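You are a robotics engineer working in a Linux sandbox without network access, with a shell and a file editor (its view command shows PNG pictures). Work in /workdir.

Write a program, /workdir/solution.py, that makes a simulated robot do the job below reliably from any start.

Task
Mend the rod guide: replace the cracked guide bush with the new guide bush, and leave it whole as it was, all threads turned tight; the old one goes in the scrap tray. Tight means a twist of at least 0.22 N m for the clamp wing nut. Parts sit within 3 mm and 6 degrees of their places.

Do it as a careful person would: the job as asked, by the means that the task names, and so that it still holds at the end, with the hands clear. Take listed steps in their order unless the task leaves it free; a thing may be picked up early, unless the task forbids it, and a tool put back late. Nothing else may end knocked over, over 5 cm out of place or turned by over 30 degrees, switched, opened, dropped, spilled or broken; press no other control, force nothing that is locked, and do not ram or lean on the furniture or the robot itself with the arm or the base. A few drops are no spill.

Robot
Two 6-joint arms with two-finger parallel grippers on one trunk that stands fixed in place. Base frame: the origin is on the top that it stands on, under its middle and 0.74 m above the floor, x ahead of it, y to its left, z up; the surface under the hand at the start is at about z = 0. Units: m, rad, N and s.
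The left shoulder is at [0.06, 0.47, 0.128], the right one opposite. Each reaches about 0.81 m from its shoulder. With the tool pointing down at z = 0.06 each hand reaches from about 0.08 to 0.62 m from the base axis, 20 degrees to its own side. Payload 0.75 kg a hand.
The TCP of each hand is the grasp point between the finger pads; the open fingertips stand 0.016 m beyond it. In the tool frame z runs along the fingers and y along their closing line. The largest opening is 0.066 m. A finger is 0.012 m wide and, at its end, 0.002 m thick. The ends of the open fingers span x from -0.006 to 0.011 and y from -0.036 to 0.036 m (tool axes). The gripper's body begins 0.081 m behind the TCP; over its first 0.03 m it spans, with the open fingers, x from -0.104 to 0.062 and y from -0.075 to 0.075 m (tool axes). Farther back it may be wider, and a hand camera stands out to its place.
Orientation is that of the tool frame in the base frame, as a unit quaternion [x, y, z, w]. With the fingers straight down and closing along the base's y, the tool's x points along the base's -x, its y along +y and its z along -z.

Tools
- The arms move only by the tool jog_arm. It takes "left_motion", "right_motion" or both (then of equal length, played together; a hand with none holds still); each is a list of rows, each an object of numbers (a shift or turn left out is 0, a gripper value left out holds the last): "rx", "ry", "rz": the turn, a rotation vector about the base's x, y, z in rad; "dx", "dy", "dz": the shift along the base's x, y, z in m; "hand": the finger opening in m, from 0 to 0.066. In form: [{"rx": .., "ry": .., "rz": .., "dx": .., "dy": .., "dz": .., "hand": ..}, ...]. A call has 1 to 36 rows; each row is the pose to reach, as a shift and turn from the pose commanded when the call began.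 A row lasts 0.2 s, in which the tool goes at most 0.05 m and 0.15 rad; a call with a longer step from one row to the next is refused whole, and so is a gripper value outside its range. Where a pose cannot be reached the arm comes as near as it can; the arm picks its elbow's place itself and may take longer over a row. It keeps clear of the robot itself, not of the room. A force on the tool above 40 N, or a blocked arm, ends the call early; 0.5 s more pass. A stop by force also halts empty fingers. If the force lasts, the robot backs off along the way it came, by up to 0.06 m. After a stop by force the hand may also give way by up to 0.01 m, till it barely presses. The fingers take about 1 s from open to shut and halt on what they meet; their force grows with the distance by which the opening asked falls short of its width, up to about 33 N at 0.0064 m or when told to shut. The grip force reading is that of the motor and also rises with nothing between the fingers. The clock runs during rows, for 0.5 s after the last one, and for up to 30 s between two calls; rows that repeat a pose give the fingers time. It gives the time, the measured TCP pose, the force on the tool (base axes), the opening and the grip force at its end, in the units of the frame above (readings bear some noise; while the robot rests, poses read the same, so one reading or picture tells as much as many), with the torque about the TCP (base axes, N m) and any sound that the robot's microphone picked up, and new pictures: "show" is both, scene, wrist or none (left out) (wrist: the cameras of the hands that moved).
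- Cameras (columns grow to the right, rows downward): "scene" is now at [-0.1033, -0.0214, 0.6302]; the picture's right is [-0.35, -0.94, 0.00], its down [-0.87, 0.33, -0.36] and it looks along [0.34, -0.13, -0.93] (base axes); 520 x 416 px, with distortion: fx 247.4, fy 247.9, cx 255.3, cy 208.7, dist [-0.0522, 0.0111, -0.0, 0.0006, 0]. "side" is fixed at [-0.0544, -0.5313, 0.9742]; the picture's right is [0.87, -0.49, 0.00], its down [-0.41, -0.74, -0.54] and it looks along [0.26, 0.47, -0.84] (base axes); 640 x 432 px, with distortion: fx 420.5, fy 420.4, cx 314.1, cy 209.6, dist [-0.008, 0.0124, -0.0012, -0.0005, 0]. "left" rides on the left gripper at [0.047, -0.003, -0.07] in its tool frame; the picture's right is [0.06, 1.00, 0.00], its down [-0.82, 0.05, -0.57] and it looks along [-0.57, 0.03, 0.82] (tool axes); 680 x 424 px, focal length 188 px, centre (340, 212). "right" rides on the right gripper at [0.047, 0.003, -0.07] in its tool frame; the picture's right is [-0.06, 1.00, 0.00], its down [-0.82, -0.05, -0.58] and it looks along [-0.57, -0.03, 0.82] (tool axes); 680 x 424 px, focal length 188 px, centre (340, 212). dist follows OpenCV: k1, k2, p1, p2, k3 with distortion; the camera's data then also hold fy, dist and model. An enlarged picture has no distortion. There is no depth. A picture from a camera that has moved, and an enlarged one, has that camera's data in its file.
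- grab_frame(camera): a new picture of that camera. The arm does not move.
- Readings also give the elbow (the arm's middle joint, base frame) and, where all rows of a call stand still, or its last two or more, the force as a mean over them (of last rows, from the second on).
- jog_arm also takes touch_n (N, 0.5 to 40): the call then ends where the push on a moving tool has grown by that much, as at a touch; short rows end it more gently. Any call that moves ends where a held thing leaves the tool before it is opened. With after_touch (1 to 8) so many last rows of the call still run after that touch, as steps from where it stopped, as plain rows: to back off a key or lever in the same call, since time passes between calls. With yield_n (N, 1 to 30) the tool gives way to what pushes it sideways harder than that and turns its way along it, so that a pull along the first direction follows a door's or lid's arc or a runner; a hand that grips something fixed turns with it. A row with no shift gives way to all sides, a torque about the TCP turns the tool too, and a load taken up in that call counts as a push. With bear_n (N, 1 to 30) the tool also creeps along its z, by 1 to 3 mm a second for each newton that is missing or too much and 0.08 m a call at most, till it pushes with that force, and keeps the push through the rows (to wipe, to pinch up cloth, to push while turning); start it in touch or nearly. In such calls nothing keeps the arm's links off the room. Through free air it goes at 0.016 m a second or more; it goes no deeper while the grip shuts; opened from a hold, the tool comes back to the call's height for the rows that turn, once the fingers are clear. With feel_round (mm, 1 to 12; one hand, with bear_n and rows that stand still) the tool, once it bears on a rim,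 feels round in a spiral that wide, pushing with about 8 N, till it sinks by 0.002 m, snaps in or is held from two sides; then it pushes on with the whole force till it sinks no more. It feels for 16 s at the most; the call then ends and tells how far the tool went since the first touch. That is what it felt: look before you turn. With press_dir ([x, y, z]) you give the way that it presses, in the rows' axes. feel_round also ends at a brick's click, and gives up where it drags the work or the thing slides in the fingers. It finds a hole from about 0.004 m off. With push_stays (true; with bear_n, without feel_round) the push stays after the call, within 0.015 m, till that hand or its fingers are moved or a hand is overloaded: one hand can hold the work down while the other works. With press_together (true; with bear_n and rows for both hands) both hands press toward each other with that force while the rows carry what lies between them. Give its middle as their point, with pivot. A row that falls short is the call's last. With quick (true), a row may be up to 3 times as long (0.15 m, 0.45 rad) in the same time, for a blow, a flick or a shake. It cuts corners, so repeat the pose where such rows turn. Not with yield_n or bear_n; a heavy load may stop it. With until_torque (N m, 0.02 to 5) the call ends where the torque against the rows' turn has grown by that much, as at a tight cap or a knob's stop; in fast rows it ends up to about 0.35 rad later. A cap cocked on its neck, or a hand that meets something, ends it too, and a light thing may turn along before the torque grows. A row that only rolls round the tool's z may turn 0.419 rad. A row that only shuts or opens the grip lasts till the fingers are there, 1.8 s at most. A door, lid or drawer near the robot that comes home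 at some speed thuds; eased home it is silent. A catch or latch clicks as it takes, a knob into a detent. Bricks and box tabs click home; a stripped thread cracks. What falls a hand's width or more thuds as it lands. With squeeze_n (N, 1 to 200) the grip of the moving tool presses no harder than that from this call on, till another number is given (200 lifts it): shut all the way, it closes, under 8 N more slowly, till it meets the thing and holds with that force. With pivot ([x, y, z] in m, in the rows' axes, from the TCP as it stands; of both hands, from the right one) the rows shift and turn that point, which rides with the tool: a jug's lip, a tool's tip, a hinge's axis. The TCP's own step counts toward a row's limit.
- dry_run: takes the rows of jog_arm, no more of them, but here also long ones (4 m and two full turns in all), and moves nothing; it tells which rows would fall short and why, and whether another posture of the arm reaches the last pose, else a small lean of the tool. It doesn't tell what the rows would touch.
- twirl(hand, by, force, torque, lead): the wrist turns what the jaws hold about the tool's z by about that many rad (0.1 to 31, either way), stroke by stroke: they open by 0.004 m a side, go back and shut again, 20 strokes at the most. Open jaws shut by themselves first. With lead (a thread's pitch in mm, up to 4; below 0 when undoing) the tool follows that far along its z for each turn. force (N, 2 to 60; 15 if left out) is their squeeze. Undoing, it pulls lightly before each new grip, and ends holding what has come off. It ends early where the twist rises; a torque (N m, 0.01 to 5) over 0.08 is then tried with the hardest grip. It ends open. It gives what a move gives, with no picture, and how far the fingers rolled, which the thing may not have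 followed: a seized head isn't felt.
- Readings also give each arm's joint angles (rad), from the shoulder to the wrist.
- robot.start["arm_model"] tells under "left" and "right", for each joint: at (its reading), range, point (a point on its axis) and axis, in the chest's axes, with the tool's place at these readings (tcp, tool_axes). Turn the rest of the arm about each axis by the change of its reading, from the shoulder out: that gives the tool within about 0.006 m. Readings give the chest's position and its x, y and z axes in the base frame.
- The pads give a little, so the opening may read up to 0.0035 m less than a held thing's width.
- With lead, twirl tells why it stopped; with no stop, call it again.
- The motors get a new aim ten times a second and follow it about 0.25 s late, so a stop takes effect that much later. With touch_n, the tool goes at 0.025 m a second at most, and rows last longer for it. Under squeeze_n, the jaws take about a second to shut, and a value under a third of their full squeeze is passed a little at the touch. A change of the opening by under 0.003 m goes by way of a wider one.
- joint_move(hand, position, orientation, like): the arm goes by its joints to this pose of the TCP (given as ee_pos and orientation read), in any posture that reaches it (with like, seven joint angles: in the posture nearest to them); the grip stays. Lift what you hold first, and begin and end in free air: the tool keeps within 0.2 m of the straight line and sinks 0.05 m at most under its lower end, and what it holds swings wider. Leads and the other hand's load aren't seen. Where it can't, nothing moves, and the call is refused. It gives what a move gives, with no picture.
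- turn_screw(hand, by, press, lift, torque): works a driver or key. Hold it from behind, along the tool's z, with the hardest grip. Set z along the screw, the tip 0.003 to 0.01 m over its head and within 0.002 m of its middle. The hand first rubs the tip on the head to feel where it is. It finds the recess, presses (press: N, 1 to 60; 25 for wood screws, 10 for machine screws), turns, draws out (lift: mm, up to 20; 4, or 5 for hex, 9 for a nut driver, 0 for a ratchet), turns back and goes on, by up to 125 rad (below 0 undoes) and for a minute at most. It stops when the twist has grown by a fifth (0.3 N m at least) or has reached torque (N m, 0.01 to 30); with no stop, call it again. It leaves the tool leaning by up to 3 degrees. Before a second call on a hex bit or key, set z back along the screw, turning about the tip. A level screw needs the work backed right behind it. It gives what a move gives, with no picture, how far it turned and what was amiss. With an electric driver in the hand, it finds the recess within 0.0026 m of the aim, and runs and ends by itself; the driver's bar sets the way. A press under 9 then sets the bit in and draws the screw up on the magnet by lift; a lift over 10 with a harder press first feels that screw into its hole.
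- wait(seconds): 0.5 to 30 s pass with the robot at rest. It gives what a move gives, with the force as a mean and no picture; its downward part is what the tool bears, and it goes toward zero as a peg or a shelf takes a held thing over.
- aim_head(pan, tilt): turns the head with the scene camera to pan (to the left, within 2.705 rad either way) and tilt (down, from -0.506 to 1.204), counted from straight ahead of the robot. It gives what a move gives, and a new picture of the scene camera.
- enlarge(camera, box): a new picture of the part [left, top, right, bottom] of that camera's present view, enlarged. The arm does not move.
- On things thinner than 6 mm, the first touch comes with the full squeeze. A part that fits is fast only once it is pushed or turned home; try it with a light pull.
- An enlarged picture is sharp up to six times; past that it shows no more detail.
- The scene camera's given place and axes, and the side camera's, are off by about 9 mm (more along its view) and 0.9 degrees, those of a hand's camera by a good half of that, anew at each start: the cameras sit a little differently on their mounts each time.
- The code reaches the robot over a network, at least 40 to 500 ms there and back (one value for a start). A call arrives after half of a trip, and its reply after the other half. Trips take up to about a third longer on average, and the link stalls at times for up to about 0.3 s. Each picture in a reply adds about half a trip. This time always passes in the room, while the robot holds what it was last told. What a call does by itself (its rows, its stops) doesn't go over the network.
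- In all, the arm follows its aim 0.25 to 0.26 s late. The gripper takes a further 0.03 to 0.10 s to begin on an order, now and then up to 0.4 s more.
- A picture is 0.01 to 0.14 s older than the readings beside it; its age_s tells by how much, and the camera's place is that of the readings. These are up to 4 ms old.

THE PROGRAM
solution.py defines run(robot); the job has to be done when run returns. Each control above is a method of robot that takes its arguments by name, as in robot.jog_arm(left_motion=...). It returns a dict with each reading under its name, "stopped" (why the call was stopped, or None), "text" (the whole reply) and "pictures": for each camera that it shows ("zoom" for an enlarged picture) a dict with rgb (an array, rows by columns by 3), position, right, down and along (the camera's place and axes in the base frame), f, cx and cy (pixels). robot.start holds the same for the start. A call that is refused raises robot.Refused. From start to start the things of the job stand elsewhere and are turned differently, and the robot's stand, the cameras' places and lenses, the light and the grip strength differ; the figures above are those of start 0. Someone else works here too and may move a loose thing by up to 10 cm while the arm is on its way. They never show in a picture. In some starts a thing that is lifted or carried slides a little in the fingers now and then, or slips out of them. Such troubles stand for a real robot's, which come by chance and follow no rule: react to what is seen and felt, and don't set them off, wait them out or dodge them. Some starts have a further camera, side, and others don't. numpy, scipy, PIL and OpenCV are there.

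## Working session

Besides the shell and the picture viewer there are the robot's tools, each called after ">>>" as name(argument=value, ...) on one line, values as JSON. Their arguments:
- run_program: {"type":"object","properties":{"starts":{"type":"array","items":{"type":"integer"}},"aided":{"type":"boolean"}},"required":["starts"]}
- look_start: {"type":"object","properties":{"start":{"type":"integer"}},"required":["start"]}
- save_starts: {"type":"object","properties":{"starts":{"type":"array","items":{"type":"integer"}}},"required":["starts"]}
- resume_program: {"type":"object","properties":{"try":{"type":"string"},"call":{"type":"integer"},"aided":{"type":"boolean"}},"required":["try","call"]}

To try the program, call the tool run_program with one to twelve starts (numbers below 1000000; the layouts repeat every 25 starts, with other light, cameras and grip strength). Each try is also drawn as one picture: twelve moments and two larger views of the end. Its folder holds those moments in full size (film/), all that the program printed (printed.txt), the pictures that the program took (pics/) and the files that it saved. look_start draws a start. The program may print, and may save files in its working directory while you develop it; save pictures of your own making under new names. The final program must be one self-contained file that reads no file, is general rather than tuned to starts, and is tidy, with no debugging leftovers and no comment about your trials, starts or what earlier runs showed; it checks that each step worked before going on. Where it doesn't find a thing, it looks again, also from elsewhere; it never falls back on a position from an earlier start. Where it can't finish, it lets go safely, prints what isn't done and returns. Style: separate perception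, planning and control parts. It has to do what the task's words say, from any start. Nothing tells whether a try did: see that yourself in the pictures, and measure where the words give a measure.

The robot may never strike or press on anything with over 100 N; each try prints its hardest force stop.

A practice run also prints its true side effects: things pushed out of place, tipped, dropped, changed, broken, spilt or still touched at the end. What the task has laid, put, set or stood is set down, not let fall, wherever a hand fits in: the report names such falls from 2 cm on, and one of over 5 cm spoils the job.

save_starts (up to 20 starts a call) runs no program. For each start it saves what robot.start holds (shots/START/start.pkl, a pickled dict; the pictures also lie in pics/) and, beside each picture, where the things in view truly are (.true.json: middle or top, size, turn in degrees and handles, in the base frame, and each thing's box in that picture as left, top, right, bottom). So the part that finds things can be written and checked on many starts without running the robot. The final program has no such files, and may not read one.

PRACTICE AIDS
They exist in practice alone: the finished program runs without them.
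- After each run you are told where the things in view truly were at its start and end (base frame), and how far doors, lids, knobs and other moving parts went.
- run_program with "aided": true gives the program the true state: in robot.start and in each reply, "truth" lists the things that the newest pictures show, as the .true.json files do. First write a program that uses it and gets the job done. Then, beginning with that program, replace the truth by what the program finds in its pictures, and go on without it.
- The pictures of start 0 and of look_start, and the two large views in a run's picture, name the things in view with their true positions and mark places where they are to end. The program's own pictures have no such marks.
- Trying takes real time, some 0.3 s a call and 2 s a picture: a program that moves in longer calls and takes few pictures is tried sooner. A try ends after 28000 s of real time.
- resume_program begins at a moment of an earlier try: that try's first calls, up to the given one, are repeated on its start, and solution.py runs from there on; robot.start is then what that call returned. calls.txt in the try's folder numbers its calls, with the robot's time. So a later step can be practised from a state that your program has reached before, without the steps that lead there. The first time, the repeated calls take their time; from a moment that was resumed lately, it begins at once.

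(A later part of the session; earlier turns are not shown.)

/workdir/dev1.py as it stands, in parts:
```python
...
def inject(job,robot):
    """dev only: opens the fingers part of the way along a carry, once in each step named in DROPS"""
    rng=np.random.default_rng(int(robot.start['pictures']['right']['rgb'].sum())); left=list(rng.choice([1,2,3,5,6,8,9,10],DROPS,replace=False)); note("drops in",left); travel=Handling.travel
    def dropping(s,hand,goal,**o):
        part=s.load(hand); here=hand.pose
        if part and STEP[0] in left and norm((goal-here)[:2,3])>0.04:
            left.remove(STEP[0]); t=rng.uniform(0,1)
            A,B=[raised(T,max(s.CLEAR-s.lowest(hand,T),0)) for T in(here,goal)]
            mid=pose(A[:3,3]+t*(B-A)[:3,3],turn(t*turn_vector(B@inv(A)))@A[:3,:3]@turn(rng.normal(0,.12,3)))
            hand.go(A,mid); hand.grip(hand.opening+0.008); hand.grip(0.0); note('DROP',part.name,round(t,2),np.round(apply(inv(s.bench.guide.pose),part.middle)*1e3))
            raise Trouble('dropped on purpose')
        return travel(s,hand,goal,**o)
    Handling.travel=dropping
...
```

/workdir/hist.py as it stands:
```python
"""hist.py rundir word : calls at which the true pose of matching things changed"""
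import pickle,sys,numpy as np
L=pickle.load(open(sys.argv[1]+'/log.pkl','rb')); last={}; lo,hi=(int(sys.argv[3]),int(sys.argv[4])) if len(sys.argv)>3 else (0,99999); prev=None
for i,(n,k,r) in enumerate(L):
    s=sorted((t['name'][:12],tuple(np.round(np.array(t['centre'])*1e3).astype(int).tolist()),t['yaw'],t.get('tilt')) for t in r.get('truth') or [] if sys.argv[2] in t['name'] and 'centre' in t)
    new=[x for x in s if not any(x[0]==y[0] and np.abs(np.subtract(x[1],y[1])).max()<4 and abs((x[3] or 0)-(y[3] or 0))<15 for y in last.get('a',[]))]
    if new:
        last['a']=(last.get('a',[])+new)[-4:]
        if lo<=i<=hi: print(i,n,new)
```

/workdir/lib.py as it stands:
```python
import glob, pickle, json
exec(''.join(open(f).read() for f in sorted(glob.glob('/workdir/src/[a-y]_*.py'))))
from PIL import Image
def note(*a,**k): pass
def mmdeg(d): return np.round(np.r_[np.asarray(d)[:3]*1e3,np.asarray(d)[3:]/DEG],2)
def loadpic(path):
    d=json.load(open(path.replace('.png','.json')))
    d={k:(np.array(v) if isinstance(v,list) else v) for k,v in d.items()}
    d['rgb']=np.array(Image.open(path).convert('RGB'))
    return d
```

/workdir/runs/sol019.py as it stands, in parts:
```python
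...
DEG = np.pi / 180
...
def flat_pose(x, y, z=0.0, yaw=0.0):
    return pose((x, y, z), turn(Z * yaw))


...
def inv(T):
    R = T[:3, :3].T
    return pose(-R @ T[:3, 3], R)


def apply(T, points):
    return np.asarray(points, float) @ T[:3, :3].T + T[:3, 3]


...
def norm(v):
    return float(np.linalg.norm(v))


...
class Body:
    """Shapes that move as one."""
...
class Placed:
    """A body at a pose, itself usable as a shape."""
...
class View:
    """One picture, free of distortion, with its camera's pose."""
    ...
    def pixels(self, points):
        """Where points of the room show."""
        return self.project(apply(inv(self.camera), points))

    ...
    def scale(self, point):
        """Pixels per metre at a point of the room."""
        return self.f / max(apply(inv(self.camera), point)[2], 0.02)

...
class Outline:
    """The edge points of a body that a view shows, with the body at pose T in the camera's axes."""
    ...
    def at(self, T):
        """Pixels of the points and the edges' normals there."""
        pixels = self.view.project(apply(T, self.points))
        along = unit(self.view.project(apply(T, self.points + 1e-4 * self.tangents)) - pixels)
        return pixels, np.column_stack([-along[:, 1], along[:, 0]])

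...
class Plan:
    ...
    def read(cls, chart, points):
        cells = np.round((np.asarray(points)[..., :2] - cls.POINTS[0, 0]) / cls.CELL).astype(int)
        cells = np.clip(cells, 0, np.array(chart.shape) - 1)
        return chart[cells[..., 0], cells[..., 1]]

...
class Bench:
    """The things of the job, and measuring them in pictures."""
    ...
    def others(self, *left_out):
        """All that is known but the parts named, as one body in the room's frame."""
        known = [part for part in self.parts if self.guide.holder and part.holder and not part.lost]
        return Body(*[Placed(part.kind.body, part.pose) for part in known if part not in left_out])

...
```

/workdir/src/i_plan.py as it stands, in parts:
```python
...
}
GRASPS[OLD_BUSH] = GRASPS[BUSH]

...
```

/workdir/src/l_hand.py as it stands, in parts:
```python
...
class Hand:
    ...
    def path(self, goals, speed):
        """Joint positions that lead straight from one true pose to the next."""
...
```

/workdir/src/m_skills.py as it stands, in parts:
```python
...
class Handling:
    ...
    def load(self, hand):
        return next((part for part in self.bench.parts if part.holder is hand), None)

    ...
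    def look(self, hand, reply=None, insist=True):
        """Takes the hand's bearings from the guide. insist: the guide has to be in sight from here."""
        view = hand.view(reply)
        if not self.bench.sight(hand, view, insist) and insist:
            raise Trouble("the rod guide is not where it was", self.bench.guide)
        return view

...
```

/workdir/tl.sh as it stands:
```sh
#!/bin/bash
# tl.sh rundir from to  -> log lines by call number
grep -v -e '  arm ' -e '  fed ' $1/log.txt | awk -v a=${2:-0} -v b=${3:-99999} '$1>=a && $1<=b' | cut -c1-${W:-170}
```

```bash
cd /workdir; for s in 50 51 52 53 54 55; do echo "--- $s"; grep -E "DROP|TROUBLE|drops in" runs/019_start$s/log.txt | sed 's/np.int64//g' | cut -c1-130; done
```

```text
--- 50
0 drops in [(6), (10), (8)]
198 TROUBLE the new bush is not where it was
218 DROP new bush 0.71 [-66 41 120]
218 TROUBLE dropped on purpose
246 TROUBLE a pose is out of reach
248 TROUBLE a pose is out of reach
250 TROUBLE a pose is out of reach
252 TROUBLE a pose is out of reach
--- 51
0 drops in [(9), (6), (2)]
116 DROP wing nut 0.39 [-15 73 113]
116 TROUBLE dropped on purpose
201 TROUBLE the right arm was stopped (stopped in row 6 (right hand): the held thing left the tool; the commanded pose is now the 
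308 TROUBLE the new bush is not where it was
318 TROUBLE the new bush is not where it was
329 TROUBLE the right arm was stopped (out of reach)
341 TROUBLE the right arm was stopped (out of reach)
353 TROUBLE the right arm was stopped (out of reach)
364 TROUBLE the right arm was stopped (out of reach)
--- 52
0 drops in [(6), (10), (9)]
201 TROUBLE the left arm was stopped (out of reach)
206 TROUBLE the left arm was stopped (out of reach)
212 TROUBLE the left arm was stopped (out of reach)
218 TROUBLE the left arm was stopped (out of reach)
224 TROUBLE the left arm was stopped (out of reach)
230 TROUBLE the left arm was stopped (out of reach)
--- 53
0 drops in [(10), (2), (1)]
66 DROP wing nut 0.39 [-44 -74 110]
66 TROUBLE dropped on purpose
124 TROUBLE the right arm was stopped (stopped in row 32 (right hand): the force on the tool passed its limit at 40 N (the reading
129 TROUBLE the right arm was stopped (stopped in row 33 (right hand): the force on the tool passed its limit at 40 N (the reading
134 TROUBLE the right arm was stopped (stopped in row 34 (right hand): the force on the tool passed its limit at 40 N (the reading
139 TROUBLE the right arm was stopped (stopped in row 33 (right hand): the force on the tool passed its limit at 40 N (the reading
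145 TROUBLE the wing nut is not where it was
--- 54
0 drops in [(9), (8), (2)]
121 DROP wing nut 0.74 [-8 101 107]
121 TROUBLE dropped on purpose
278 TROUBLE the clamp does not come off
301 TROUBLE the fingers do not get down to the clamp
322 TROUBLE the clamp is not where it was
338 TROUBLE the fingers do not get down to the clamp
466 DROP clamp 0.44 [-18 -110 110]
466 TROUBLE dropped on purpose
516 DROP wing nut 0.77 [-25 -62 115]
516 TROUBLE dropped on purpose
533 TROUBLE the right arm was stopped (out of reach)
538 TROUBLE the right arm was stopped (out of reach)
543 TROUBLE the right arm was stopped (out of reach)
548 TROUBLE the right arm was stopped (out of reach)
553 TROUBLE the right arm was stopped (out of reach)
--- 55
0 drops in [(6), (3), (2)]
120 DROP wing nut 0.95 [-104 -112 110]
120 TROUBLE dropped on purpose
166 DROP clamp 0.62 [-104 -99 105]
166 TROUBLE dropped on purpose
233 TROUBLE a pose is out of reach
237 TROUBLE a pose is out of reach
241 TROUBLE a pose is out of reach
245 TROUBLE a pose is out of reach
249 TROUBLE a pose is out of reach
253 TROUBLE a pose is out of reach
```

```bash
cd /workdir && for s in 56 57 58 59 60 61; do echo "--- $s"; grep -E "DROP|TROUBLE" runs/019_start$s/log.txt | cut -c1-130; done
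```

```text
--- 56
112 DROP wing nut 0.76 [130 -34 112]
112 TROUBLE dropped on purpose
247 DROP new bush 0.7 [-78 -13 119]
247 TROUBLE dropped on purpose
497 DROP wing nut 0.87 [-10 28 114]
497 TROUBLE dropped on purpose
--- 57
118 DROP wing nut 0.31 [-18 -5 113]
118 TROUBLE dropped on purpose
186 DROP clamp 0.08 [-24 -6 104]
186 TROUBLE dropped on purpose
399 DROP new bush 0.43 [-26 -67 119]
399 TROUBLE dropped on purpose
407 TROUBLE the right arm was stopped (out of reach)
412 TROUBLE the right arm was stopped (out of reach)
417 TROUBLE the right arm was stopped (out of reach)
422 TROUBLE the right arm was stopped (out of reach)
427 TROUBLE the right arm was stopped (out of reach)
--- 58
63 DROP wing nut 0.39 [-41 -72 111]
63 TROUBLE dropped on purpose
238 DROP clamp 0.86 [0 -134 107]
238 TROUBLE dropped on purpose
330 TROUBLE a pose is out of reach
334 TROUBLE a pose is out of reach
338 TROUBLE a pose is out of reach
342 TROUBLE a pose is out of reach
346 TROUBLE a pose is out of reach
350 TROUBLE a pose is out of reach
--- 59
144 DROP clamp 0.29 [-13 48 112]
144 TROUBLE dropped on purpose
249 DROP new bush 0.35 [-125 -77 119]
249 TROUBLE dropped on purpose
331 TROUBLE the clamp does not sit on the saddle
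478 DROP wing nut 0.39 [31 89 112]
478 TROUBLE dropped on purpose
572 TROUBLE the wing nut does not come off
670 TROUBLE the wing nut does not come off
765 TROUBLE the fingers do not get down to the wing nut
783 TROUBLE the wing nut is not where it was
867 TROUBLE the wing nut is not to be found
--- 60
120 DROP wing nut 0.72 [25 99 112]
120 TROUBLE dropped on purpose
198 DROP cracked bush 0.56 [135 -40 115]
198 TROUBLE dropped on purpose
301 TROUBLE the wing nut is not where it was
318 TROUBLE the wing nut is not where it was
356 TROUBLE the right arm was stopped (out of reach)
365 TROUBLE the right arm was stopped (out of reach)
370 TROUBLE the robot refused a call (row 1 steps farther than a row can; nothing moved)
372 TROUBLE the robot refused a call (row 1 steps farther than a row can; nothing moved)
--- 61
176 DROP cracked bush 0.0 [-39 -4 118]
176 TROUBLE dropped on purpose
213 TROUBLE the new bush is not where it was
230 TROUBLE the new bush is not where it was
244 TROUBLE the new bush is not to be found
258 TROUBLE the new bush is not to be found
273 TROUBLE the new bush is not to be found
288 TROUBLE the new bush is not to be found
```

```bash
cd /workdir && ls -l --time-style=full-iso runs/019_*/log.pkl | cut -c43-62 | sort | sed -n '1p;$p'; echo 55; W=140 ./tl.sh runs/019_start55 225 238;  echo 58; W=140 ./tl.sh runs/019_start58 322 335; echo 50;  W=140 ./tl.sh runs/019_start50 218 250; echo 52; W=260 ./tl.sh runs/019_start52 186 207
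```

```text
3 00:09:57.321211996
3 01:14:05.765395976
55
225 measure cracked bush 0.76 319 [0.07 -0.01 0.06 0.03 0.18 0.19]
225 held cracked bush [-0.09 -0.55 -0.63 0 0 -0.09] 34.9
226 go right [0.8 -0.2 0.78 0.17 -0.02 -0.05]
227 go right [0.09 -1.81 0.21 -0.26 0.06 -0.09]
228 go right [0.42 -0.73 2.09 0.17 -0.05 -0.11]
229 go right [0.57 0.21 6.49 0.39 -0.18 -0.07]
230 feed -1.1 -7.6 ([1.9, 5.8, -1.2], [-0.12, 0.08, 0.03], 0.0349, 33.2)
232 go right [-0.39 0.47 2.25 0.33 -0.07 0.11]
232 sight 0.93 106 [-0.3 0.05 -0.08 0.28 -0.02 0.04]
233 measure cracked bush 0.66 321 [0.31 -0.98 0.38 0.03 -0.55 0.02]
233 truth [('new guide', -168, -65, 17, 122, 0), ('shift rod', 93, 0, 40, 0, 3), ('bush clam', -148, -160, 9, 28, 0), ('clamp win', -48, -11
233 ===== 6 fit the new bush 505.7
233 grasps [0.1 0.02 inf inf inf inf inf inf inf inf 1.01 1.12]
233 grasps [0 inf inf inf inf inf inf inf inf inf 1.06 1.04]
233 grasps [0.11 0.03 inf inf inf inf inf inf inf inf 1.01 1.12]
233 TROUBLE a pose is out of reach
236 go right [-0.46 -0.06 -0.91 -0.02 -0.02 0.25]
237 go right [0.08 0.05 -0.09 -0.12 -0.03 0.01]
237 sight 0.87 207 [-0.81 0.47 -1.63 0.32 0.23 0.26]
237 grasps [0.1 0.02 inf inf inf inf inf inf inf inf 1.01 1.12]
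237 grasps [0 inf inf inf inf inf inf inf inf inf 1.06 1.04]
237 grasps [0.11 0.03 inf inf inf inf inf inf inf inf 1.01 1.12]
237 TROUBLE a pose is out of reach
58
322 measure cracked bush 0.81 341 [0.01 -0.08 0.06 -0.01 -0.05 -0.01]
322 held cracked bush [-0.21 0.62 -1.63 0 0.12 -0.11] 34.9
323 go right [-0.39 0.28 -0.33 -0.17 -0.01 -0.03]
324 go right [-0.3 -0.06 -0.06 -0.22 0.01 -0.1]
325 go right [0.56 1.32 2.45 0.17 -0.2 -0.05]
326 go right [3.81 4.82 6.2 1.34 -0.67 -0.08]
327 feed -1.8 -8.0 ([0.7, 2.2, -1.9], [0.08, -0.03, -0.03], 0.035, 33.0)
329 go right [0.99 1.78 1.8 0.55 -0.31 0.16]
329 sight 0.86 98 [0.36 -0.91 0.56 0.14 -0.12 -0.16]
330 measure cracked bush 0.9 440 [0.05 -1.6 1.16 -0.03 -1.56 -0.14]
330 truth [('new guide', -153, 98, 24, -42, 12), ('shift rod', 91, -1, 40, 0, 3), ('bush clam', 6, -153, 9, 172, 0), ('clamp win', -157, -31
330 ===== 6 fit the new bush 790.8
330 grasps [0.13 0.1 inf inf inf inf inf inf inf inf inf 1.07]
330 grasps [0.15 0.09 inf inf inf inf inf inf inf inf 1.07 1.21]
330 grasps [0.14 0.11 inf inf inf inf inf inf inf inf inf 1.07]
330 TROUBLE a pose is out of reach
333 go right [0.31 -0.41 -0.2 0.17 -0.2 0.04]
334 go right [-0.03 -1.82 1.34 -0.01 0.05 0.04]
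334 sight 0.93 223 [0.47 0.46 -0.78 -0.01 -0.29 0.3]
334 grasps [0.13 0.1 inf inf inf inf inf inf inf inf inf 1.07]
334 grasps [0.15 0.09 inf inf inf inf inf inf inf inf 1.07 1.21]
334 grasps [0.14 0.11 inf inf inf inf inf inf inf inf inf 1.07]
334 TROUBLE a pose is out of reach
50
218 DROP new bush 0.71 [-66 41 120]
218 TROUBLE dropped on purpose
221 go left [0.16 -1.31 0.32 0.14 -0.01 -0.12]
223 go right [0.11 0.24 0.05 -0.16 0.25 -0.35]
223 sight 0.95 236 [0.38 0.34 -0.54 -0.16 -0.2 -0.04]
224 go right [1.62 0.47 5.19 0.89 -0.24 -0.06]
224 sight 0.95 233 [0.29 0.42 -0.11 0.16 0.04 -0.07]
225 search new bush 0.9 314 [173.12 90.15 18.81 27.23 8.93 35.27]
225 grasps [0.11 0.01 inf inf inf inf inf inf inf inf 1.01 1.11]
225 grasps [0 0.15 inf inf inf inf inf inf inf inf 1.08 1.03]
225 grasps [0.11 0.02 inf inf inf inf inf inf inf inf 1.01 1.11]
226 go right [-0.25 -0.16 -2.36 -0.33 -0.02 -0.12]
226 sight 0.98 114 [-0.14 -0.87 -0.15 -0.27 0.16 -0.32]
227 measure new bush 0.97 387 [-0.12 -0.81 -0.77 0.33 -0.27 -0.2]
228 go right [-1.2 -0.35 2.27 0.01 0.05 0.13]
229 go right [-1 -0.49 1.64 -0.04 0.01 0.12]
230 go right [0.43 -0.76 1.9 0.02 -0.08 -0]
231 go right [0.82 0.6 3.73 0.37 -0.2 -0.01]
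232 go right [0.52 -0.47 0.75 0.18 -0.13 0.02]
233 go right [-0.12 -0.42 2.69 -0.02 0.09 -0.12]
233 feed 2.7 -0.0 ([-2.5, -11.9, -1.9], [0.11, 0.03, -0.03], 0.05, 0.1)
234 sight 0.95 103 [-0.07 -0.56 -0.78 0.91 0.53 0.01]
235 measure new bush 0.95 463 [0.32 0.45 -0.62 -0 -0.18 0.12]
236 go right [0.29 -1.22 1.14 -0.31 -0.12 -0.04]
237 trim [0.54 0.16 1.84 0.1 -0.19 -0.05]
238 go right [-0.25 -1.54 -0.53 -0.29 0.06 0.13]
239 trim [0.29 2.15 0.4 0.7 -0.14 0.12]
240 trim [0.22 2.04 0.3 0.68 -0.14 0.12]
241 trim [0.32 -0.97 0.52 -0.17 -0.17 0.14]
242 trim [0.32 -0.92 0.62 -0.17 -0.17 0.14]
243 seize new bush True ([-1.0, -7.9, -0.4], [0.1, 0.05, 0.04], 0.035, 30.1)
244 go right [-0.88 -0.25 -0.7 -0.09 0.21 -0]
245 go right [0.34 -0.05 -2.9 -0.01 -0.18 0.02]
245 feed 2.9 -0.0 ([5.6, 20.6, 0.7], [-0.09, 0.07, 0.08], 0.035, 30.0)
246 measure new bush 0.93 393 [0.2 0.86 1.21 1.88 0.15 -0]
246 held new bush [-0.27 -0.66 1.02 0 0.15 -0.14] 35.0
246 TROUBLE a pose is out of reach
248 TROUBLE a pose is out of reach
250 TROUBLE a pose is out of reach
52
186 go right [-0.61 0.36 -1.37 -0.21 0.28 0.02]
187 go left [0.7 1.63 1.46 0.03 0.11 0.02]
187 sight 0.96 255 [-21.37 -11.76 -4.56 -0.9 2.72 3.94]
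188 go left [-0.12 -1.6 0.89 -0.34 -0.17 -0.12]
188 sight 0.89 246 [-0.11 0.38 -1.08 -0.26 0.36 0.14]
188 grasps [0.09 inf inf inf inf inf inf inf inf inf 1.11 1.07]
189 go left [0.8 -1.13 -3.05 0.39 -0.34 0.08]
189 sight 0.88 46 [-2.71 3.07 1.05 0.49 -0.09 -0.19]
190 measure new bush 0.88 242 [-0.85 -3.22 -14.06 15.73 -1.14 0.48]
190 grasps [0.19 inf inf inf inf inf inf inf inf inf 1.15 1.07]
191 go left [-1.3 -0.09 -1.77 0.12 -0.03 -0.21]
191 sight 0.96 27 [0.04 2.24 0.58 0.26 0.08 -0.08]
192 measure new bush 0.84 338 [0.45 -0.21 -0.21 -0.01 -0.15 -0]
193 go left [0.55 1.14 1.12 0.2 0 -0.13]
194 sight 0.0 0 [0 0 0 0 0 0]
195 measure new bush 0.79 385 [-0.07 0.01 -1.27 -0.01 0.68 0.15]
196 go left [0.35 -0.67 -0.18 -0.14 0.01 0.03]
197 seize new bush True ([-2.2, -3.7, -0.2], [0.07, -0.05, 0.02], 0.035, 32.3)
198 go left [0.91 1.44 0.17 0.02 -0.15 -0.08]
199 go left [0.39 0.99 0.68 -0.05 -0.01 -0.02]
199 feed -0.7 -0.0 ([0.9, 3.7, -1.6], [-0.13, -0.06, 0.0], 0.035, 33.3)
200 measure new bush 0.88 300 [-0.6 0.84 0.78 -0.72 -0.54 -0.29]
200 held new bush [-0.06 -0.33 1.17 -0 -0.57 -0.35] 35.0
201 STOP None ['left_gripper_force: 32.7', "left hand out of reach, approached as far as the arm can: row 7 (row 7: the arm would meet the robot's body; short by 0.019 m and 0.087 rad)", 'right_width: 0.0499', 'right_gripper_force: 0.0']
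201 TROUBLE the left arm was stopped (out of reach)
203 go left [0.45 -4.54 1.19 0.01 -0 0.43]
205 go right [0.45 -0.34 1.06 -0.03 0.1 -0.04]
205 sight 0.87 224 [-0.96 0.19 -0.68 0.18 -0.03 0.13]
206 STOP None ['left_gripper_force: 33.0', 'left hand out of reach, approached as far as the arm can: row 12 (row 12: the arm would meet the other arm; short by 0.022 m and 0.0 rad)', 'right_width: 0.0499', 'right_gripper_force: 0.1']
206 TROUBLE the left arm was stopped (out of reach)
```

```bash
cd /workdir && python3 - <<'EOF'
import pickle,glob,re
seen=set()
for f in sorted(glob.glob('runs/019_*/log.pkl')):
    L=pickle.load(open(f,'rb'))
    for i,(n,k,r) in enumerate(L):
        t=r.get('text','')
        if 'out of reach' in t or (r.get('stopped')):
            side='left' if 'left_motion' in k else 'right'
            line=[x for x in t.split('\n') if 'reach' in x or 'stopped' in x]
            key=(f,str(line)[:120])
            if key in seen: continue
            seen.add(key)
            print(f[9:16],i,len(k[side+'_motion']),L[i-1][2].get(side+'_ee_pos'),r[side+'_ee_pos'],[re.sub('.*arm can: ','',x)[:170] for x in line])
EOF
```

```text
start51 201 6 [0.1433, 0.0035, 0.0759] [0.1427, 0.0045, 0.0825] ['stopped in row 6 (right hand): the held thing left the tool; the commanded pose is now the measured one']
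start51 329 27 [0.2148, -0.3288, 0.206] [0.0764, -0.0503, 0.1322] ["row 19 (row 19: the arm would meet the robot's body; short by 0.007 m and 0.035 rad)"]
start52 201 14 None [-0.0012, 0.1323, 0.1352] ["row 7 (row 7: the arm would meet the robot's body; short by 0.019 m and 0.087 rad)"]
start52 206 22 [0.1901, 0.3397, 0.2032] [0.2428, 0.0476, 0.1523] ['row 12 (row 12: the arm would meet the other arm; short by 0.022 m and 0.0 rad)']
start53 124 35 None [0.2809, -0.0463, 0.0736] ['stopped in row 32 (right hand): the force on the tool passed its limit at 40 N (the readings are from after the stop); the commanded pose is now the measured one']
start53 129 36 [0.2164, -0.1011, 0.1911] [0.2799, -0.0472, 0.072] ['stopped in row 33 (right hand): the force on the tool passed its limit at 40 N (the readings are from after the stop); the commanded pose is now the measured one']
start53 134 36 [0.2179, -0.1024, 0.1887] [0.2781, -0.0367, 0.0963] ['stopped in row 34 (right hand): the force on the tool passed its limit at 40 N (the readings are from after the stop); the commanded pose is now the measured one']
start54 533 20 None [0.0783, -0.0684, 0.1132] ["row 9 (row 9: the arm would meet the robot's body; short by 0.003 m and 0.035 rad)"]
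start54 538 21 [0.1751, -0.0983, 0.1872] [0.0826, -0.0616, 0.1248] ["row 11 (row 11: the arm would meet the robot's body; short by 0.011 m and 0.087 rad)"]
start57 407 22 None [0.0619, -0.0252, 0.1177] ["row 13 (row 13: the arm would meet the robot's body; short by 0.007 m and 0.07 rad)"]
start57 412 23 [0.2319, -0.0964, 0.1875] [0.0662, -0.0327, 0.125] ["row 14 (row 14: the arm would meet the robot's body; short by 0.006 m and 0.052 rad)"]
start60 356 16 [0.0965, -0.1546, 0.1075] [0.0946, -0.1546, 0.0914] ["row 3 (row 3: the arm can't take that pose from this posture; short by 0.005 m and 0.0 rad)"]
start60 365 36 None [0.0914, -0.148, 0.0352] ['row 18 (row 18: joint 4 at its end (1 is at the shoulder); short by 0.002 m and 0.105 rad)']
start60 376 36 [0.138, -0.2186, 0.1608] [0.1024, -0.154, 0.1267] ['row 20 (row 20: joint 4 at its end (1 is at the shoulder); short by 0.004 m and 0.035 rad)']
start60 380 10 [0.1842, -0.3183, 0.1927] [0.1879, -0.326, 0.1969] ['row 3 (row 3: joint 4 at its end (1 is at the shoulder); short by 0.005 m and 0.122 rad)']
```

```bash
cd /workdir && cat > rec.sh <<'EOF'
#!/bin/bash
# rec.sh rundir from to -> the recovery-relevant log lines
grep -E "search|measure|TROUBLE|DROP|seize|feed|grasps|=====|inserted" $1/log.txt | awk -v a=$2 -v b=$3 '$1>=a && $1<=b' | sed 's/ inf/ -/g; s/\[inf/[-/' | uniq | cut -c1-${W:-125}
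EOF
chmod +x rec.sh; ./rec.sh runs/019_start53 66 125; python3 hist.py runs/019_start53 nut 60 130
```

```text
66 DROP wing nut 0.39 [-44 -74 110]
66 TROUBLE dropped on purpose
73 search wing nut 0.44 95 [197.67 39.04 -3.3 -22.1 18.75 74.07]
74 search wing nut 0.52 72 [191.39 13.41 -6.45 12.63 -23.25 76.58]
75 search wing nut 0.71 146 [127.53 56.83 20.07 70.33 163.87 -0.44]
76 search wing nut 0.36 20 [215.1 44.13 17.71 82.18 39.41 44.3]
77 search wing nut 0.5 118 [174.74 86.97 33.23 -119.15 -38.94 95.68]
78 search wing nut 0.69 147 [168.02 158.48 -0.77 -97.18 33.83 -102.15]
79 search wing nut 0.59 135 [271.94 120.86 5.25 35.03 -6.15 6.06]
80 search wing nut 0.63 33 [254.44 -35.21 30.29 77.33 -135.43 71.47]
81 search wing nut 0.42 55 [238.29 -74.45 44.29 -58.4 -106.78 -108.02]
82 search wing nut 0.52 85 [262.48 172.81 16.32 34.89 -104.26 -43.33]
82 grasps [- - - - - - - - - - 1.1 1.1 - -]
82 grasps [- - - - - - - - - - 1.01 1.21 - -]
82 grasps [- - - - - - - - - - 1.1 1.1 - -]
84 measure wing nut 0.7 227 [0.12 -0.61 -2.07 -0.21 0.27 -0.68]
91 feed 0.8 -0.0 ([1.0, 6.7, -0.2], [-0.05, 0.08, 0.02], 0.033, 0.1)
93 measure wing nut 0.72 283 [0.79 0.84 -1.76 -0.17 -2.5 0.86]
95 seize wing nut False ([0.4, 2.5, 0.0], [0.02, -0.06, -0.1], 0.0169, 29.7)
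97 feed 0.5 -0.0 ([0.6, 2.8, -1.5], [-0.06, 0.1, -0.03], 0.0169, 30.1)
98 measure wing nut 0.69 214 [-1.05 -0.46 0.01 -0.67 2.49 -0.57]
101 measure wing nut 0.81 247 [0.02 0.14 -0.12 0.12 -0.18 -0.67]
106 feed -1.8 -8.3 ([1.8, -0.5, -3.2], [0.07, 0.06, 0.03], 0.0169, 29.9)
110 search wing nut 0.68 187 [274.08 -206.74 12.38 0.89 154.69 89.21]
111 search wing nut 0.51 165 [240.92 -168.51 69.19 32.47 84.46 14.62]
112 search wing nut 0.55 95 [226.81 -149.51 66.51 -83.08 -74.51 5.26]
113 search wing nut 0.74 93 [269.31 -37.86 18.75 33.6 80.42 41.88]
114 search wing nut 0.45 139 [209.98 -151.47 51.38 -5.26 -42.91 161.67]
115 search wing nut 0.63 113 [414.83 -147.72 3.45 -99.62 102.02 -37.51]
116 search wing nut 0.59 85 [276.29 -31.37 13.24 -73.94 49.41 -120.06]
117 search wing nut 0.62 134 [408.57 -278.11 2.34 -98.9 86.42 -16.46]
118 search wing nut 0.53 94 [412.24 -62.05 10.34 -99.13 104.2 -41.47]
119 search wing nut 0.37 75 [401.76 -308.23 22.36 -95.21 21.86 -5.45]
119 grasps [- - - - - - - 5.61 - 6.18 - - - -]
119 grasps [- - 5.88 - 5.53 - - - - - - - - -]
119 grasps [- - - - - - - 5.61 - 6.18 - - - -]
121 measure wing nut 0.68 96 [-12.4 -2.21 2.01 0.19 7.14 -0.97]
121 grasps [- - - - - - - 7.44 - 7.82 - - - -]
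123 measure wing nut 0.72 50 [-12.68 -10.21 -10.13 -14.61 -3.93 5.96]
123 grasps [- - - - - - - 12.14 - 12.99 - - - -]
124 STOP stopped in row 32 (right hand): the force on the tool passed its limit at 40 N (the readings are from after the stop
124 TROUBLE the right arm was stopped (stopped in row 32 (right hand): the force on the tool passed its limit at 40 N (the re
60 jog_arm [('clamp wing n', (203, 21, 88), -19.0, 0)]
61 jog_arm [('clamp wing n', (203, 21, 92), -19.0, 0)]
62 jog_arm [('clamp wing n', (203, 21, 96), -19.0, 1), ('clamp wing n', (284, 0, 71), -103.0, 0)]
64 jog_arm [('clamp wing n', (174, 31, 109), -49.0, 9)]
65 jog_arm [('clamp wing n', (115, 55, 12), 134.0, 180)]
96 jog_arm [('clamp wing n', (115, 55, 17), 134.0, 180)]
97 jog_arm [('clamp wing n', (115, 55, 23), 134.0, 179)]
98 enlarge [('clamp wing n', (284, 0, 71), -103.0, 0)]
99 jog_arm [('clamp wing n', (263, -198, 70), -2.0, 136)]
100 jog_arm [('clamp wing n', (261, -199, 22), -1.0, 136)]
102 jog_arm [('clamp wing n', (259, -197, 16), -2.0, 136)]
103 jog_arm [('clamp wing n', (259, -197, 11), -1.0, 136)]
104 jog_arm [('clamp wing n', (284, 0, 71), -103.0, 0)]
107 jog_arm [('clamp wing n', (262, -193, 9), 0.0, 130)]
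```

```bash
cd /workdir && cat > drops.py <<'EOF'
"""drops.py pattern : where dropped / tipped parts came to rest (guide frame), per try"""
from lib import *
import sys,re
NAMES={'wing nut':'nut','clamp':'bush clamp','new bush':'new guide','cracked bush':'cracked'}
for d in sorted(glob.glob('runs/'+sys.argv[1])):
    L=pickle.load(open(d+'/log.pkl','rb')); lines=open(d+'/log.txt').read().split('\n')
    g=[t for t in L[0][2]['truth'] if t['name']=='rod guide'][0]; G=flat_pose(*g['centre'][:2],0,g['yaw']*DEG)
    def state(i,w):
        for j in range(i,min(i+12,len(L))):
            s=[t for t in L[j][2].get('truth') or [] if w in t['name'] and 'tilt' in t]
            if len(s)==(2 if w=='nut' else 1): return s
        return s
    show=lambda s:[(*np.round(apply(inv(G),t['centre'])*1e3).astype(int).tolist(),t['tilt']) for t in s]
    out=[]; pend=None
    for l in lines:
        m=re.match(r'(\d+) DROP ([a-z ]+) \d',l)
        if m: i=int(m[1]); w=NAMES[m[2]]; s=state(i+1,w); b=state(i-8,w); s=[t for t in s if w!='nut' or not any(norm(np.subtract(t['centre'],u['centre']))<.003 for u in b)]; out.append(f'\n   {i} DROP {m[2]} {show(s)}')
        m=re.match(r'(\d+) seize ([a-z ]+) (True|False)',l)
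        if m and out and m[2]!='rod':
            i=int(m[1]); s=state(i-2,NAMES[m[2]]); side='left' if 'left_motion' in L[i][1] else 'right'; p=L[i][2][side+'_ee_pos']
            s=sorted(s,key=lambda t:norm(np.subtract(t['centre'],p)))[:1]
            if m[3]=='False' or (s and s[0]['tilt']>10): out.append(f'| {i} {m[3][0]} {m[2][:5]}{show(s)}')
    print(d[5:],*out)
EOF
python3 drops.py '019_*'
```

```text
019_start50 
   218 DROP new bush [(-117, 44, 17, 178)] | 243 T new b[(-117, 44, 17, 178)]
019_start51 
   116 DROP wing nut [(-27, 98, 9, 90)]
019_start52
019_start53 
   66 DROP wing nut [(-52, -137, 12, 180)] | 95 F wing [(-52, -137, 12, 180)]
019_start54 
   121 DROP wing nut [(-30, 79, 9, 90)] | 156 F wing [(-32, 79, 9, 100)] | 194 F wing [(63, -115, 9, 90)] | 225 F wing [(65, -102, 8, 119)] | 393 T crack[(-39, 0, 42, 22)] 
   466 DROP clamp [(-21, -106, 9, 0)] 
   516 DROP wing nut [(-47, -101, 8, 119)]
019_start55 
   120 DROP wing nut [(-105, -113, 12, 0)] 
   166 DROP clamp [(-76, -117, 15, 6)]
019_start56 
   112 DROP wing nut [(126, 9, 12, 0)] | 133 F wing [(126, 9, 12, 0)] | 241 T new b[(-157, -44, 22, 20)] 
   247 DROP new bush [(-179, 46, 17, 8)] 
   497 DROP wing nut [(-7, 31, 30, 0)]
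019_start57 
   118 DROP wing nut [(28, -155, 12, 0)] 
   186 DROP clamp [(26, -63, 22, 166)] | 212 F clamp[(26, -63, 22, 166)] | 253 F clamp[(217, -81, 9, 180)] | 279 F clamp[(216, -82, 9, 180)] | 307 F clamp[(225, -65, 12, 90)] 
   399 DROP new bush [(-24, -206, 18, 70)]
019_start58 
   63 DROP wing nut [(-30, -121, 9, 90)] | 124 F wing [(-30, -121, 9, 90)] 
   238 DROP clamp [(-6, -137, 12, 90)] | 258 F clamp[(-6, -137, 12, 90)]
019_start59 
   144 DROP clamp [(-12, 63, 23, 16)] | 165 T clamp[(-12, 63, 23, 16)] 
   249 DROP new bush [(-116, -81, 17, 3)] 
   478 DROP wing nut [(63, 63, 17, 143)]
019_start60 
   120 DROP wing nut [(34, 161, 9, 90)] 
   198 DROP cracked bush [(163, -71, 17, 106)] | 211 T crack[(163, -71, 17, 106)] | 351 F wing [(33, 159, 9, 90)]
019_start61 
   176 DROP cracked bush [(-39, 0, 42, 9)]
```

```bash
cd /workdir && W=140 ./tl.sh runs/019_start54 262 302 | grep -v -e ' sight ' | cut -c1-140; grep "  fed" runs/019_start54/log.txt | awk '$1>=270 && $1<=302' | tr '\n' ';'; python3 hist.py runs/019_start54 'bush clamp' 255 345
```

```text
263 go right [-0.29 0.37 -0.15 0.03 0.14 -0.11]
264 measure wing nut 0.84 358 [-0.4 -0.14 -0.04 -0.05 -0.33 -0.05]
264 truth [('new guide', -243, 40, 27, -95, 0), ('shift rod', 17, 0, 42, 0, 0), ('bush clam', -40, 0, 51, 0, 0), ('clamp win', 21, -123, 12,
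264 ===== 3 take the clamp off 671.0
264 grasps [0.01 0.11 inf inf inf inf inf inf 1.01 1.15]
264 grasps [0.07 0.04 inf inf inf inf inf inf 1.06 1.07]
264 grasps [0.01 0.11 inf inf inf inf inf inf 1.01 1.15]
265 go right [-1.35 -0.05 0.51 -0.07 0.09 0.09]
266 measure clamp 0.94 264 [0.1 0.6 -1.41 1.6 -0.21 -0.62]
267 go right [0.73 -1.63 1.39 -0.07 -0 -0.03]
269 measure clamp 0.86 260 [-0.03 -0.31 0.72 -0.43 -0.1 -0.24]
270 trim [0.34 0.09 0.27 0.71 -0.18 -0.06]
271 seize clamp True ([0.7, 2.7, 0.6], [-0.18, 0.16, 0.09], 0.0232, 27.1)
272 go right [-0.03 -0.84 -3.16 -0.33 -0.02 0]
273 go right [-0.26 -0.93 -4.07 -0.6 0.03 0.01]
274 go right [-0.35 -0.05 -2.59 -0.13 0.03 -0.03]
275 go right [-0.29 -0.95 -3.67 -0.29 0.09 0.04]
276 feed 28.9 25.2 ([1.8, 5.1, 1.3], [-0.15, -0.03, -0.01], 0.0232, 27.4)
277 go right [-0.22 -0.5 0.05 0.01 0 -0.22]
278 TROUBLE the clamp does not come off
281 go right [0.25 -0.54 -2.6 -0.15 0.43 -0.02]
282 go right [-1.8 -1.63 -0.34 -0.15 0.14 0.14]
283 go right [-1.52 1.91 2.04 0.25 -0.19 0.11]
284 search clamp 0.75 164 [156.36 15.29 31 12.23 16.33 -63]
285 search clamp 1.0 26 [192.23 -72.76 -2.31 -1.71 -11.25 26.58]
286 search clamp 0.7 175 [159.09 16.96 31.01 12.4 16.34 -63.04]
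287 search clamp 0.76 148 [156.33 15.85 30.63 12.39 16.35 -63.03]
288 search clamp 0.73 78 [213.41 -62.39 24.11 13.2 -16.1 27.93]
289 search clamp 0.91 95 [197.65 -71.81 28.96 -17.71 73.86 22.89]
289 grasps [inf inf inf 1.89 inf 1.26 inf inf inf inf]
289 grasps [inf inf inf inf inf 1.13 inf inf inf inf]
289 grasps [inf inf inf 1.89 inf 1.26 inf inf inf inf]
290 go right [-1.24 0.67 -1.28 -0.08 0.2 0.18]
291 measure clamp 0.99 83 [-20.54 0.48 1.23 -0.02 -2.04 -1.36]
291 grasps [inf inf inf 2.76 inf 2.57 inf inf inf inf]
292 go right [-0.41 -1.22 -0.35 -0.09 0.13 -0.2]
293 measure clamp 1.0 51 [-0.19 -0 -0.84 0.06 0.15 -0.01]
294 go right [0.12 -1.32 0.2 -0.15 -0.07 -0.03]
295 go right [-0.38 -0.68 0.79 -0.12 -0.01 -0.02]
296 go right [0.28 -0.23 0.6 0.04 0.12 -0.24]
297 go right [-0.81 -0.04 0.3 -0.02 0.18 0.08]
298 go right [0.37 -0.52 2.77 0.29 -0.03 -0.32]
299 go right [0.13 1.38 3.9 0.54 -0.13 0.12]
300 go right [-0.72 1.61 8.72 0.8 -0.23 -0.14]
301 feed 8.5 -0.0 ([1.2, 1.6, -1.5], [-0.08, 0.04, -0.01], 0.0319, 0.1)
301 TROUBLE the fingers do not get down to the clamp
272   fed 3.2 5.1;273   fed 4.1 2.0;274   fed 2.6 0.2;275   fed 3.7 6.3;294   fed 0.3 -1.6;295   fed 0.9 -0.4;296   fed 0.5 -1.8;297   fed 0.5 -3.0;298   fed 2.7 -0.2;299   fed 3.7 -0.5;300   fed 8.5 10.4;273 jog_arm [('bush clamp', (178, -4, 57), -63.0, 1)]
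274 jog_arm [('bush clamp', (178, -3, 63), -63.0, 0)]
275 jog_arm [('bush clamp', (178, -4, 67), -63.0, 0)]
```

```bash
cd /workdir && W=130 ./tl.sh runs/019_start59 312 332 | grep -v -e ' sight ' ; python3 hist.py runs/019_start59 'bush clamp' 320 345; echo; ./rec.sh runs/019_start60 296 356; python3 hist.py runs/019_start60 nut 125 356;  ./rec.sh runs/019_start56 112 140
```

```text
312 go right [-0.9 -0.67 0.11 -0.12 0.17 -0.24]
312 feed -0.1 -0.0 ([-3.1, -2.8, -2.1], [0.01, -0.07, -0.02], 0.0233, 32.9)
313 measure clamp 0.82 204 [-0.37 -1.39 -0.51 -0.72 -0.12 0.04]
313 held clamp [-0.35 -2.24 -1.35 -0.71 -0.24 -0.11] 23.3
314 go right [-0.6 -0.25 1.57 0.1 0.05 -0.09]
315 measure clamp 0.88 348 [0.66 1.95 2.43 1.39 -1.32 -0.16]
315 held clamp [0.31 -0.27 1.06 0.69 -1.56 -0.26] 23.3
316 go right [-0.18 0.94 -2.21 -0.18 0.05 0]
317 measure clamp 0.92 354 [0.03 0.03 0.13 0.15 -0.09 -0]
317 held clamp [0.33 -0.24 1.19 0.84 -1.66 -0.26] 23.3
318 go right [-0.12 0.99 -0.51 -0.07 0.12 0.02]
319 trim [-0.6 -0.29 -0.47 -0.42 0.25 0.03]
320 go right [0.42 0.33 1.05 0.18 -0.2 0.05]
321 go right [-0.04 -1.02 2.22 0.09 0.04 -0.05]
322 go right [0.31 0.01 1.45 0.14 -0.14 -0]
323 go right [-0.4 -0.19 3.2 0.28 -0.11 0]
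324 go right [0.54 -1.11 2.36 0.22 -0.19 -0.05]
325 go right [-0.41 -0.62 3.06 0.21 -0.13 0.02]
326 go right [-0.3 -0.73 2.22 0.07 -0.02 -0]
327 go right [0.56 -1.49 2.38 0.14 -0.18 -0.02]
328 go right [0.17 -0.13 7.31 0.43 -0.29 -0.03]
328 feed 1.3 -6.0 ([-2.4, -5.3, 1.5], [-0.07, -0.09, 0.0], 0.0233, 33.1)
330 go right [-0.28 0.94 1.58 0.37 -0.06 0.23]
331 measure clamp 0.92 389 [1.58 2 1.09 1.92 -1.17 0.12]
331 inserted clamp [-0.34 1.3 2.82 1.54 -0.24 0.11]
331 TROUBLE the clamp does not sit on the saddle
321 jog_arm [('bush clamp', (224, 18, 80), -134.0, 2)]
322 jog_arm [('bush clamp', (225, 19, 75), -134.0, 2)]
324 jog_arm [('bush clamp', (225, 18, 66), -134.0, 2)]
325 jog_arm [('bush clamp', (224, 19, 62), -134.0, 2)]
326 jog_arm [('bush clamp', (224, 19, 56), -134.0, 2)]
327 jog_arm [('bush clamp', (225, 18, 51), -134.0, 2)]
345 jog_arm [('bush clamp', (226, 19, 71), -134.0, 0)]

296 feed 0.4 -6.0 ([1.4, 4.8, 0.1], [-0.18, 0.08, 0.03], 0.0231, 30.9)
299 measure clamp 0.86 261 [0.57 0.21 -0.87 0.35 -0.7 -0.28]
299 inserted clamp [-0.83 0.39 -0.3 0.63 -0.08 -0.13]
299 ===== 9 screw the first wing nut tight 598.8
299 grasps [- 0 - - - - - - - - - - 1.05 1.12]
299 grasps [0.02 0.1 - - - - - - - - - - 1.13 1.08]
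299 grasps [- 0 - - - - - - - - - - 1.05 1.12]
301 measure wing nut 0.0 0 [-0 0 0 -0 -0 0]
301 TROUBLE the wing nut is not where it was
307 search wing nut 0.71 162 [386.18 -69.87 5.56 -36.65 -118.29 -127.29]
308 search wing nut 0.94 15 [276.79 5.78 5.04 -113.98 -14.77 134.3]
309 search wing nut 0.45 84 [279.09 -8.03 22.23 -53.31 60.12 84.87]
310 search wing nut 0.36 80 [288.27 -85.9 66.74 -80.78 66.62 -66.4]
311 search wing nut 0.56 105 [441.56 3.59 -0.44 -41.47 -82.63 -98.96]
312 search wing nut 0.8 97 [460.51 -60.04 29.21 -140.39 10.76 67.19]
313 search wing nut 0.31 5 [258.62 39.11 17.73 86.63 -43.67 -45.87]
314 search wing nut 0.62 194 [467.91 -90.02 29.65 -4 -79.46 -63.49]
315 search wing nut 0.71 10 [193.57 3.75 17.94 96.14 0.91 -29.35]
316 search wing nut 0.4 86 [428.45 -129.11 16.91 -40.04 41.67 -90.59]
316 grasps [- - - - - - 2.18 - 1.98 - - - - -]
316 grasps [- - - - - - - - 2.06 - - - - -]
316 grasps [- - - - - - 2.18 - 1.98 - - - - -]
318 measure wing nut 0.31 67 [18.18 3.83 0.66 -8.64 -4.8 -13.65]
318 TROUBLE the wing nut is not where it was
324 search wing nut 0.58 129 [466.44 -21.38 -0.85 -9.49 -5.63 70.94]
325 search wing nut 0.54 140 [441.66 -105.7 34.95 7.15 123.24 -90.54]
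326 search wing nut 0.75 210 [384.8 -69.65 8.88 -37.36 -120.83 -123.18]
327 search wing nut 0.41 71 [484.51 -101.49 28.49 2.47 60.11 23.75]
328 search wing nut 0.41 80 [565.96 -117.43 24.09 14.99 -138.11 -10.39]
329 search wing nut 0.47 81 [535.68 -146.07 15.26 101.55 77.66 52.88]
330 search wing nut 0.43 69 [473.67 -210.39 19.37 -81.31 -95.98 41.25]
331 search wing nut 0.6 114 [486.33 31.68 9.64 -25.73 -33.72 -108.21]
332 search wing nut 0.5 69 [463.52 -212.6 10.78 46.83 44.12 75.08]
333 search wing nut 0.28 45 [567.57 -162.18 -5.23 36.5 -34.5 -94.51]
333 grasps [- - 2.28 - 3.2 - - - - - - - - -]
333 grasps [- - - - - - - - - - - - - -]
333 grasps [- - 2.28 - 3.2 - - - - - - - - -]
335 measure wing nut 0.67 197 [-1.12 0.17 -0.73 2.19 -0.5 0]
343 feed 1.3 -0.0 ([-0.9, 0.1, 0.2], [-0.08, 0.01, -0.01], 0.0281, 0.1)
345 measure wing nut 0.72 199 [-0.78 3.01 0.14 0.62 -0.65 5.45]
351 seize wing nut False ([-3.5, -1.8, 0.8], [0.02, -0.15, -0.03], 0.0119, 31.8)
353 feed 3.3 -0.0 ([7.9, 6.6, -1.3], [-0.02, 0.12, -0.05], 0.0119, 30.7)
354 measure wing nut 0.71 139 [-1 -3.84 -0.07 -2.37 0.44 -15.83]
356 TROUBLE the right arm was stopped (out of reach)
135 jog_arm [('clamp wing n', (339, -28, 16), 60.0, 1)]
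136 jog_arm [('clamp wing n', (339, -27, 21), 60.0, 1)]
138 jog_arm [('clamp wing n', (341, -85, 26), 60.0, 0)]
140 jog_arm [('clamp wing n', (341, -85, 20), 61.0, 1)]
141 jog_arm [('clamp wing n', (340, -85, 15), 61.0, 1), ('clamp wing n', (382, -68, 9), 166.0, 90)]
352 jog_arm [('clamp wing n', (382, -68, 14), 166.0, 89)]
355 jog_arm [('clamp wing n', (109, -146, 100), 151.0, 45)]
356 jog_arm [('clamp wing n', (109, -146, 85), 150.0, 45)]
112 DROP wing nut 0.76 [130 -34 112]
112 TROUBLE dropped on purpose
119 search wing nut 0.88 188 [125.7 -135.31 -0.37 0.36 -0.89 13.23]
119 grasps [1.53 3.23 - - - - - - - - - - 1.15 1]
119 grasps [- - - - - - - - - - - - - -]
119 grasps [1.53 3.23 - - - - - - - - - - 1.15 1]
121 measure wing nut 0.82 314 [1.23 0.4 -0.72 -0.24 -0.4 -0.3]
128 feed 0.5 -0.0 ([0.0, -4.1, -1.3], [0.12, 0.03, 0.05], 0.0557, 0.0)
130 measure wing nut 0.79 419 [-0.88 -0.63 0.47 -0.5 -0.21 0.31]
133 seize wing nut False ([-0.7, -1.2, -0.3], [-0.11, -0.03, -0.05], 0.0387, 32.6)
135 feed -1.6 -0.0 ([-0.2, 0.1, -1.5], [0.12, -0.09, -0.03], 0.0387, 32.8)
136 measure wing nut 0.82 390 [-0.15 -0.49 0.39 0.19 0.42 -0.59]
138 measure wing nut 0.87 402 [0.14 -0.11 -0.05 -0.39 -0.69 0.3]
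```

```bash
cd /workdir && cat > ds.py <<'EOF'
from lib import *
import zlib,os,functools
np.set_printoptions(linewidth=200,suppress=True,precision=2)
WORD={'NUT':'nut','CLAMP':'bush clamp','BUSH':'new guide','OLD_BUSH':'cracked','TRAY':'tray','ROD':'shift','BASE':'rod guide'}
@functools.cache
def picfiles(run):
    L=pickle.load(open(f'runs/{run}/log.pkl','rb')); files=[f for f in sorted(glob.glob(f'runs/{run}/pics/*.png')) if not os.path.basename(f).startswith('000_')]
    out={}; k=0
    for i,(n,a,r) in enumerate(L[1:],1):
        for c in r.get('pictures',{}): assert files[k].endswith(c+'.png'); out[i]=files[k]; k+=1
    return out
def records(pattern):
    out=[]
    for f in sorted(glob.glob(f'runs/{pattern}/fits.pkl')):
        run=f.split('/')[1]; F=picfiles(run)
        out+=[dict(r,run=run,file=F[r['call']],kind=r['state'][r['index']][1],id=f"{run[:3]}_{run[9:]}:{r['call']}") for r in pickle.load(open(f,'rb'))]
    return out
def restore(r):
    v=View(loadpic(r['file'])); v.camera=r['camera'].copy(); v.blocked=np.unpackbits(np.frombuffer(zlib.decompress(r['blocked']),np.uint8))[:v.blocked.size].reshape(v.blocked.shape)
    b=Bench()
    for p,(name,kind,T,built,h,lost) in zip(b.parts,r['state']):
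        p.holder,p.T,p.as_built,p.lost=(None,None,False,False) if T is None else (Table,T,built,lost)
    return v,b,b.parts[r['index']]
def trues(r):
    """true middles (in the program's frame) and tilts of things of the record's kind"""
    tr=r['truth'] or []; g=[t for t in tr if t['name']=='rod guide']; G=r['state'][0][2]
    if not g or G is None: g=[t for t in start_truth(r['run']) if t['name']=='rod guide']
    F=np.eye(4) if G is None else G@inv(flat_pose(*g[0]['centre'][:2],0,g[0]['yaw']*DEG))
    return [(apply(F,t['centre']),t['tilt']) for t in tr if WORD[r['kind']] in t['name'] and 'tilt' in t]
@functools.cache
def start_truth(run): return pickle.load(open(f'runs/{run}/log.pkl','rb'))[0][2]['truth']
def overlay(v,body,T,others=Body(),col=(0,255,0),im=None):
    im=v.rgb.copy() if im is None else im; C=inv(v.camera)@T; ol=Outline(v,body,C,[Placed(others,inv(T))],3.0)
    if len(ol.points):
        for x,y in np.round(ol.at(C)[0]).astype(int): im[max(y,0):y+2,max(x,0):x+2]=col
    return im
def sheet(ims,out,cols=3,scale=.8,labels=None):
    ims=[cv2.resize(cv2.copyMakeBorder(i,0,max(0,424-i.shape[0]),0,max(0,680-i.shape[1]),0)[:424,:680],None,fx=scale,fy=scale,interpolation=cv2.INTER_AREA) for i in ims]
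    for i,l in zip(ims,labels or []): cv2.putText(i,str(l),(3,12),0,.45,(255,255,0),1)
    ims+=[ims[0]*0]*(-len(ims)%cols)
    cv2.imwrite(out,np.vstack([np.hstack(ims[i:i+cols]) for i in range(0,len(ims),cols)])[...,::-1])
EOF
cat > tmp/s1.py <<'EOF'
from ds import *
R=[r for r in records('019_*') if r['what']=='search' and r['kind'] in('NUT','CLAMP','BUSH','OLD_BUSH') and r['call']>20]
pos=[];neg=[]
for r in R:
    v,b,p=restore(r); px=v.pixels(r['extra']); s=v.scale(r['extra'])
    hit=[(c,t) for c,t in trues(r) if norm(v.pixels(c)-px)/s<0.006+0.6*p.kind.radius]
    r['hit']=hit; (pos if hit else neg).append(r)
    if hit: print(r['id'],r['kind'],round(r['share'],2),r['count'],'true tilt',hit[0][1],'z',round(hit[0][0][2]*1e3),'fit tilt',round(np.degrees(np.arccos(r['T'][2,2]))),np.round((apply(r['T'],p.kind.middle)-hit[0][0])*1e3))
print(len(pos),len(neg)); pickle.dump((pos,neg),open('tmp/searchset.pkl','wb'))
top=sorted([r for r in neg if r['count']>=60],key=lambda r:-r['share'])[:20]
ims=[]
for r in top: v,b,p=restore(r); ims.append(overlay(v,p.kind.body,r['T'],b.others(p)))
sheet(ims,'tmp/m.png',5,.4,[f"{r['id']} {r['kind']} {r['share']:.2f} {r['count']}" for r in top])
EOF
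PYTHONPATH=. python3 tmp/s1.py
```

```text
Traceback (most recent call last):
  File "/workdir/tmp/s1.py", line 1, in <module>
    from ds import *
  File "/workdir/ds.py", line 1, in <module>
    from lib import *
  File "/workdir/lib.py", line 2, in <module>
    exec(''.join(open(f).read() for f in sorted(glob.glob('/workdir/src/[a-y]_*.py'))))
    ~~~~^^^^^^^^^^^^^^^^^^^^^^^^^^^^^^^^^^^^^^^^^^^^^^^^^^^^^^^^^^^^^^^^^^^^^^^^^^^^^^^
  File "<string>", line 3, in <module>
ModuleNotFoundError: No module named 'cv2'
```

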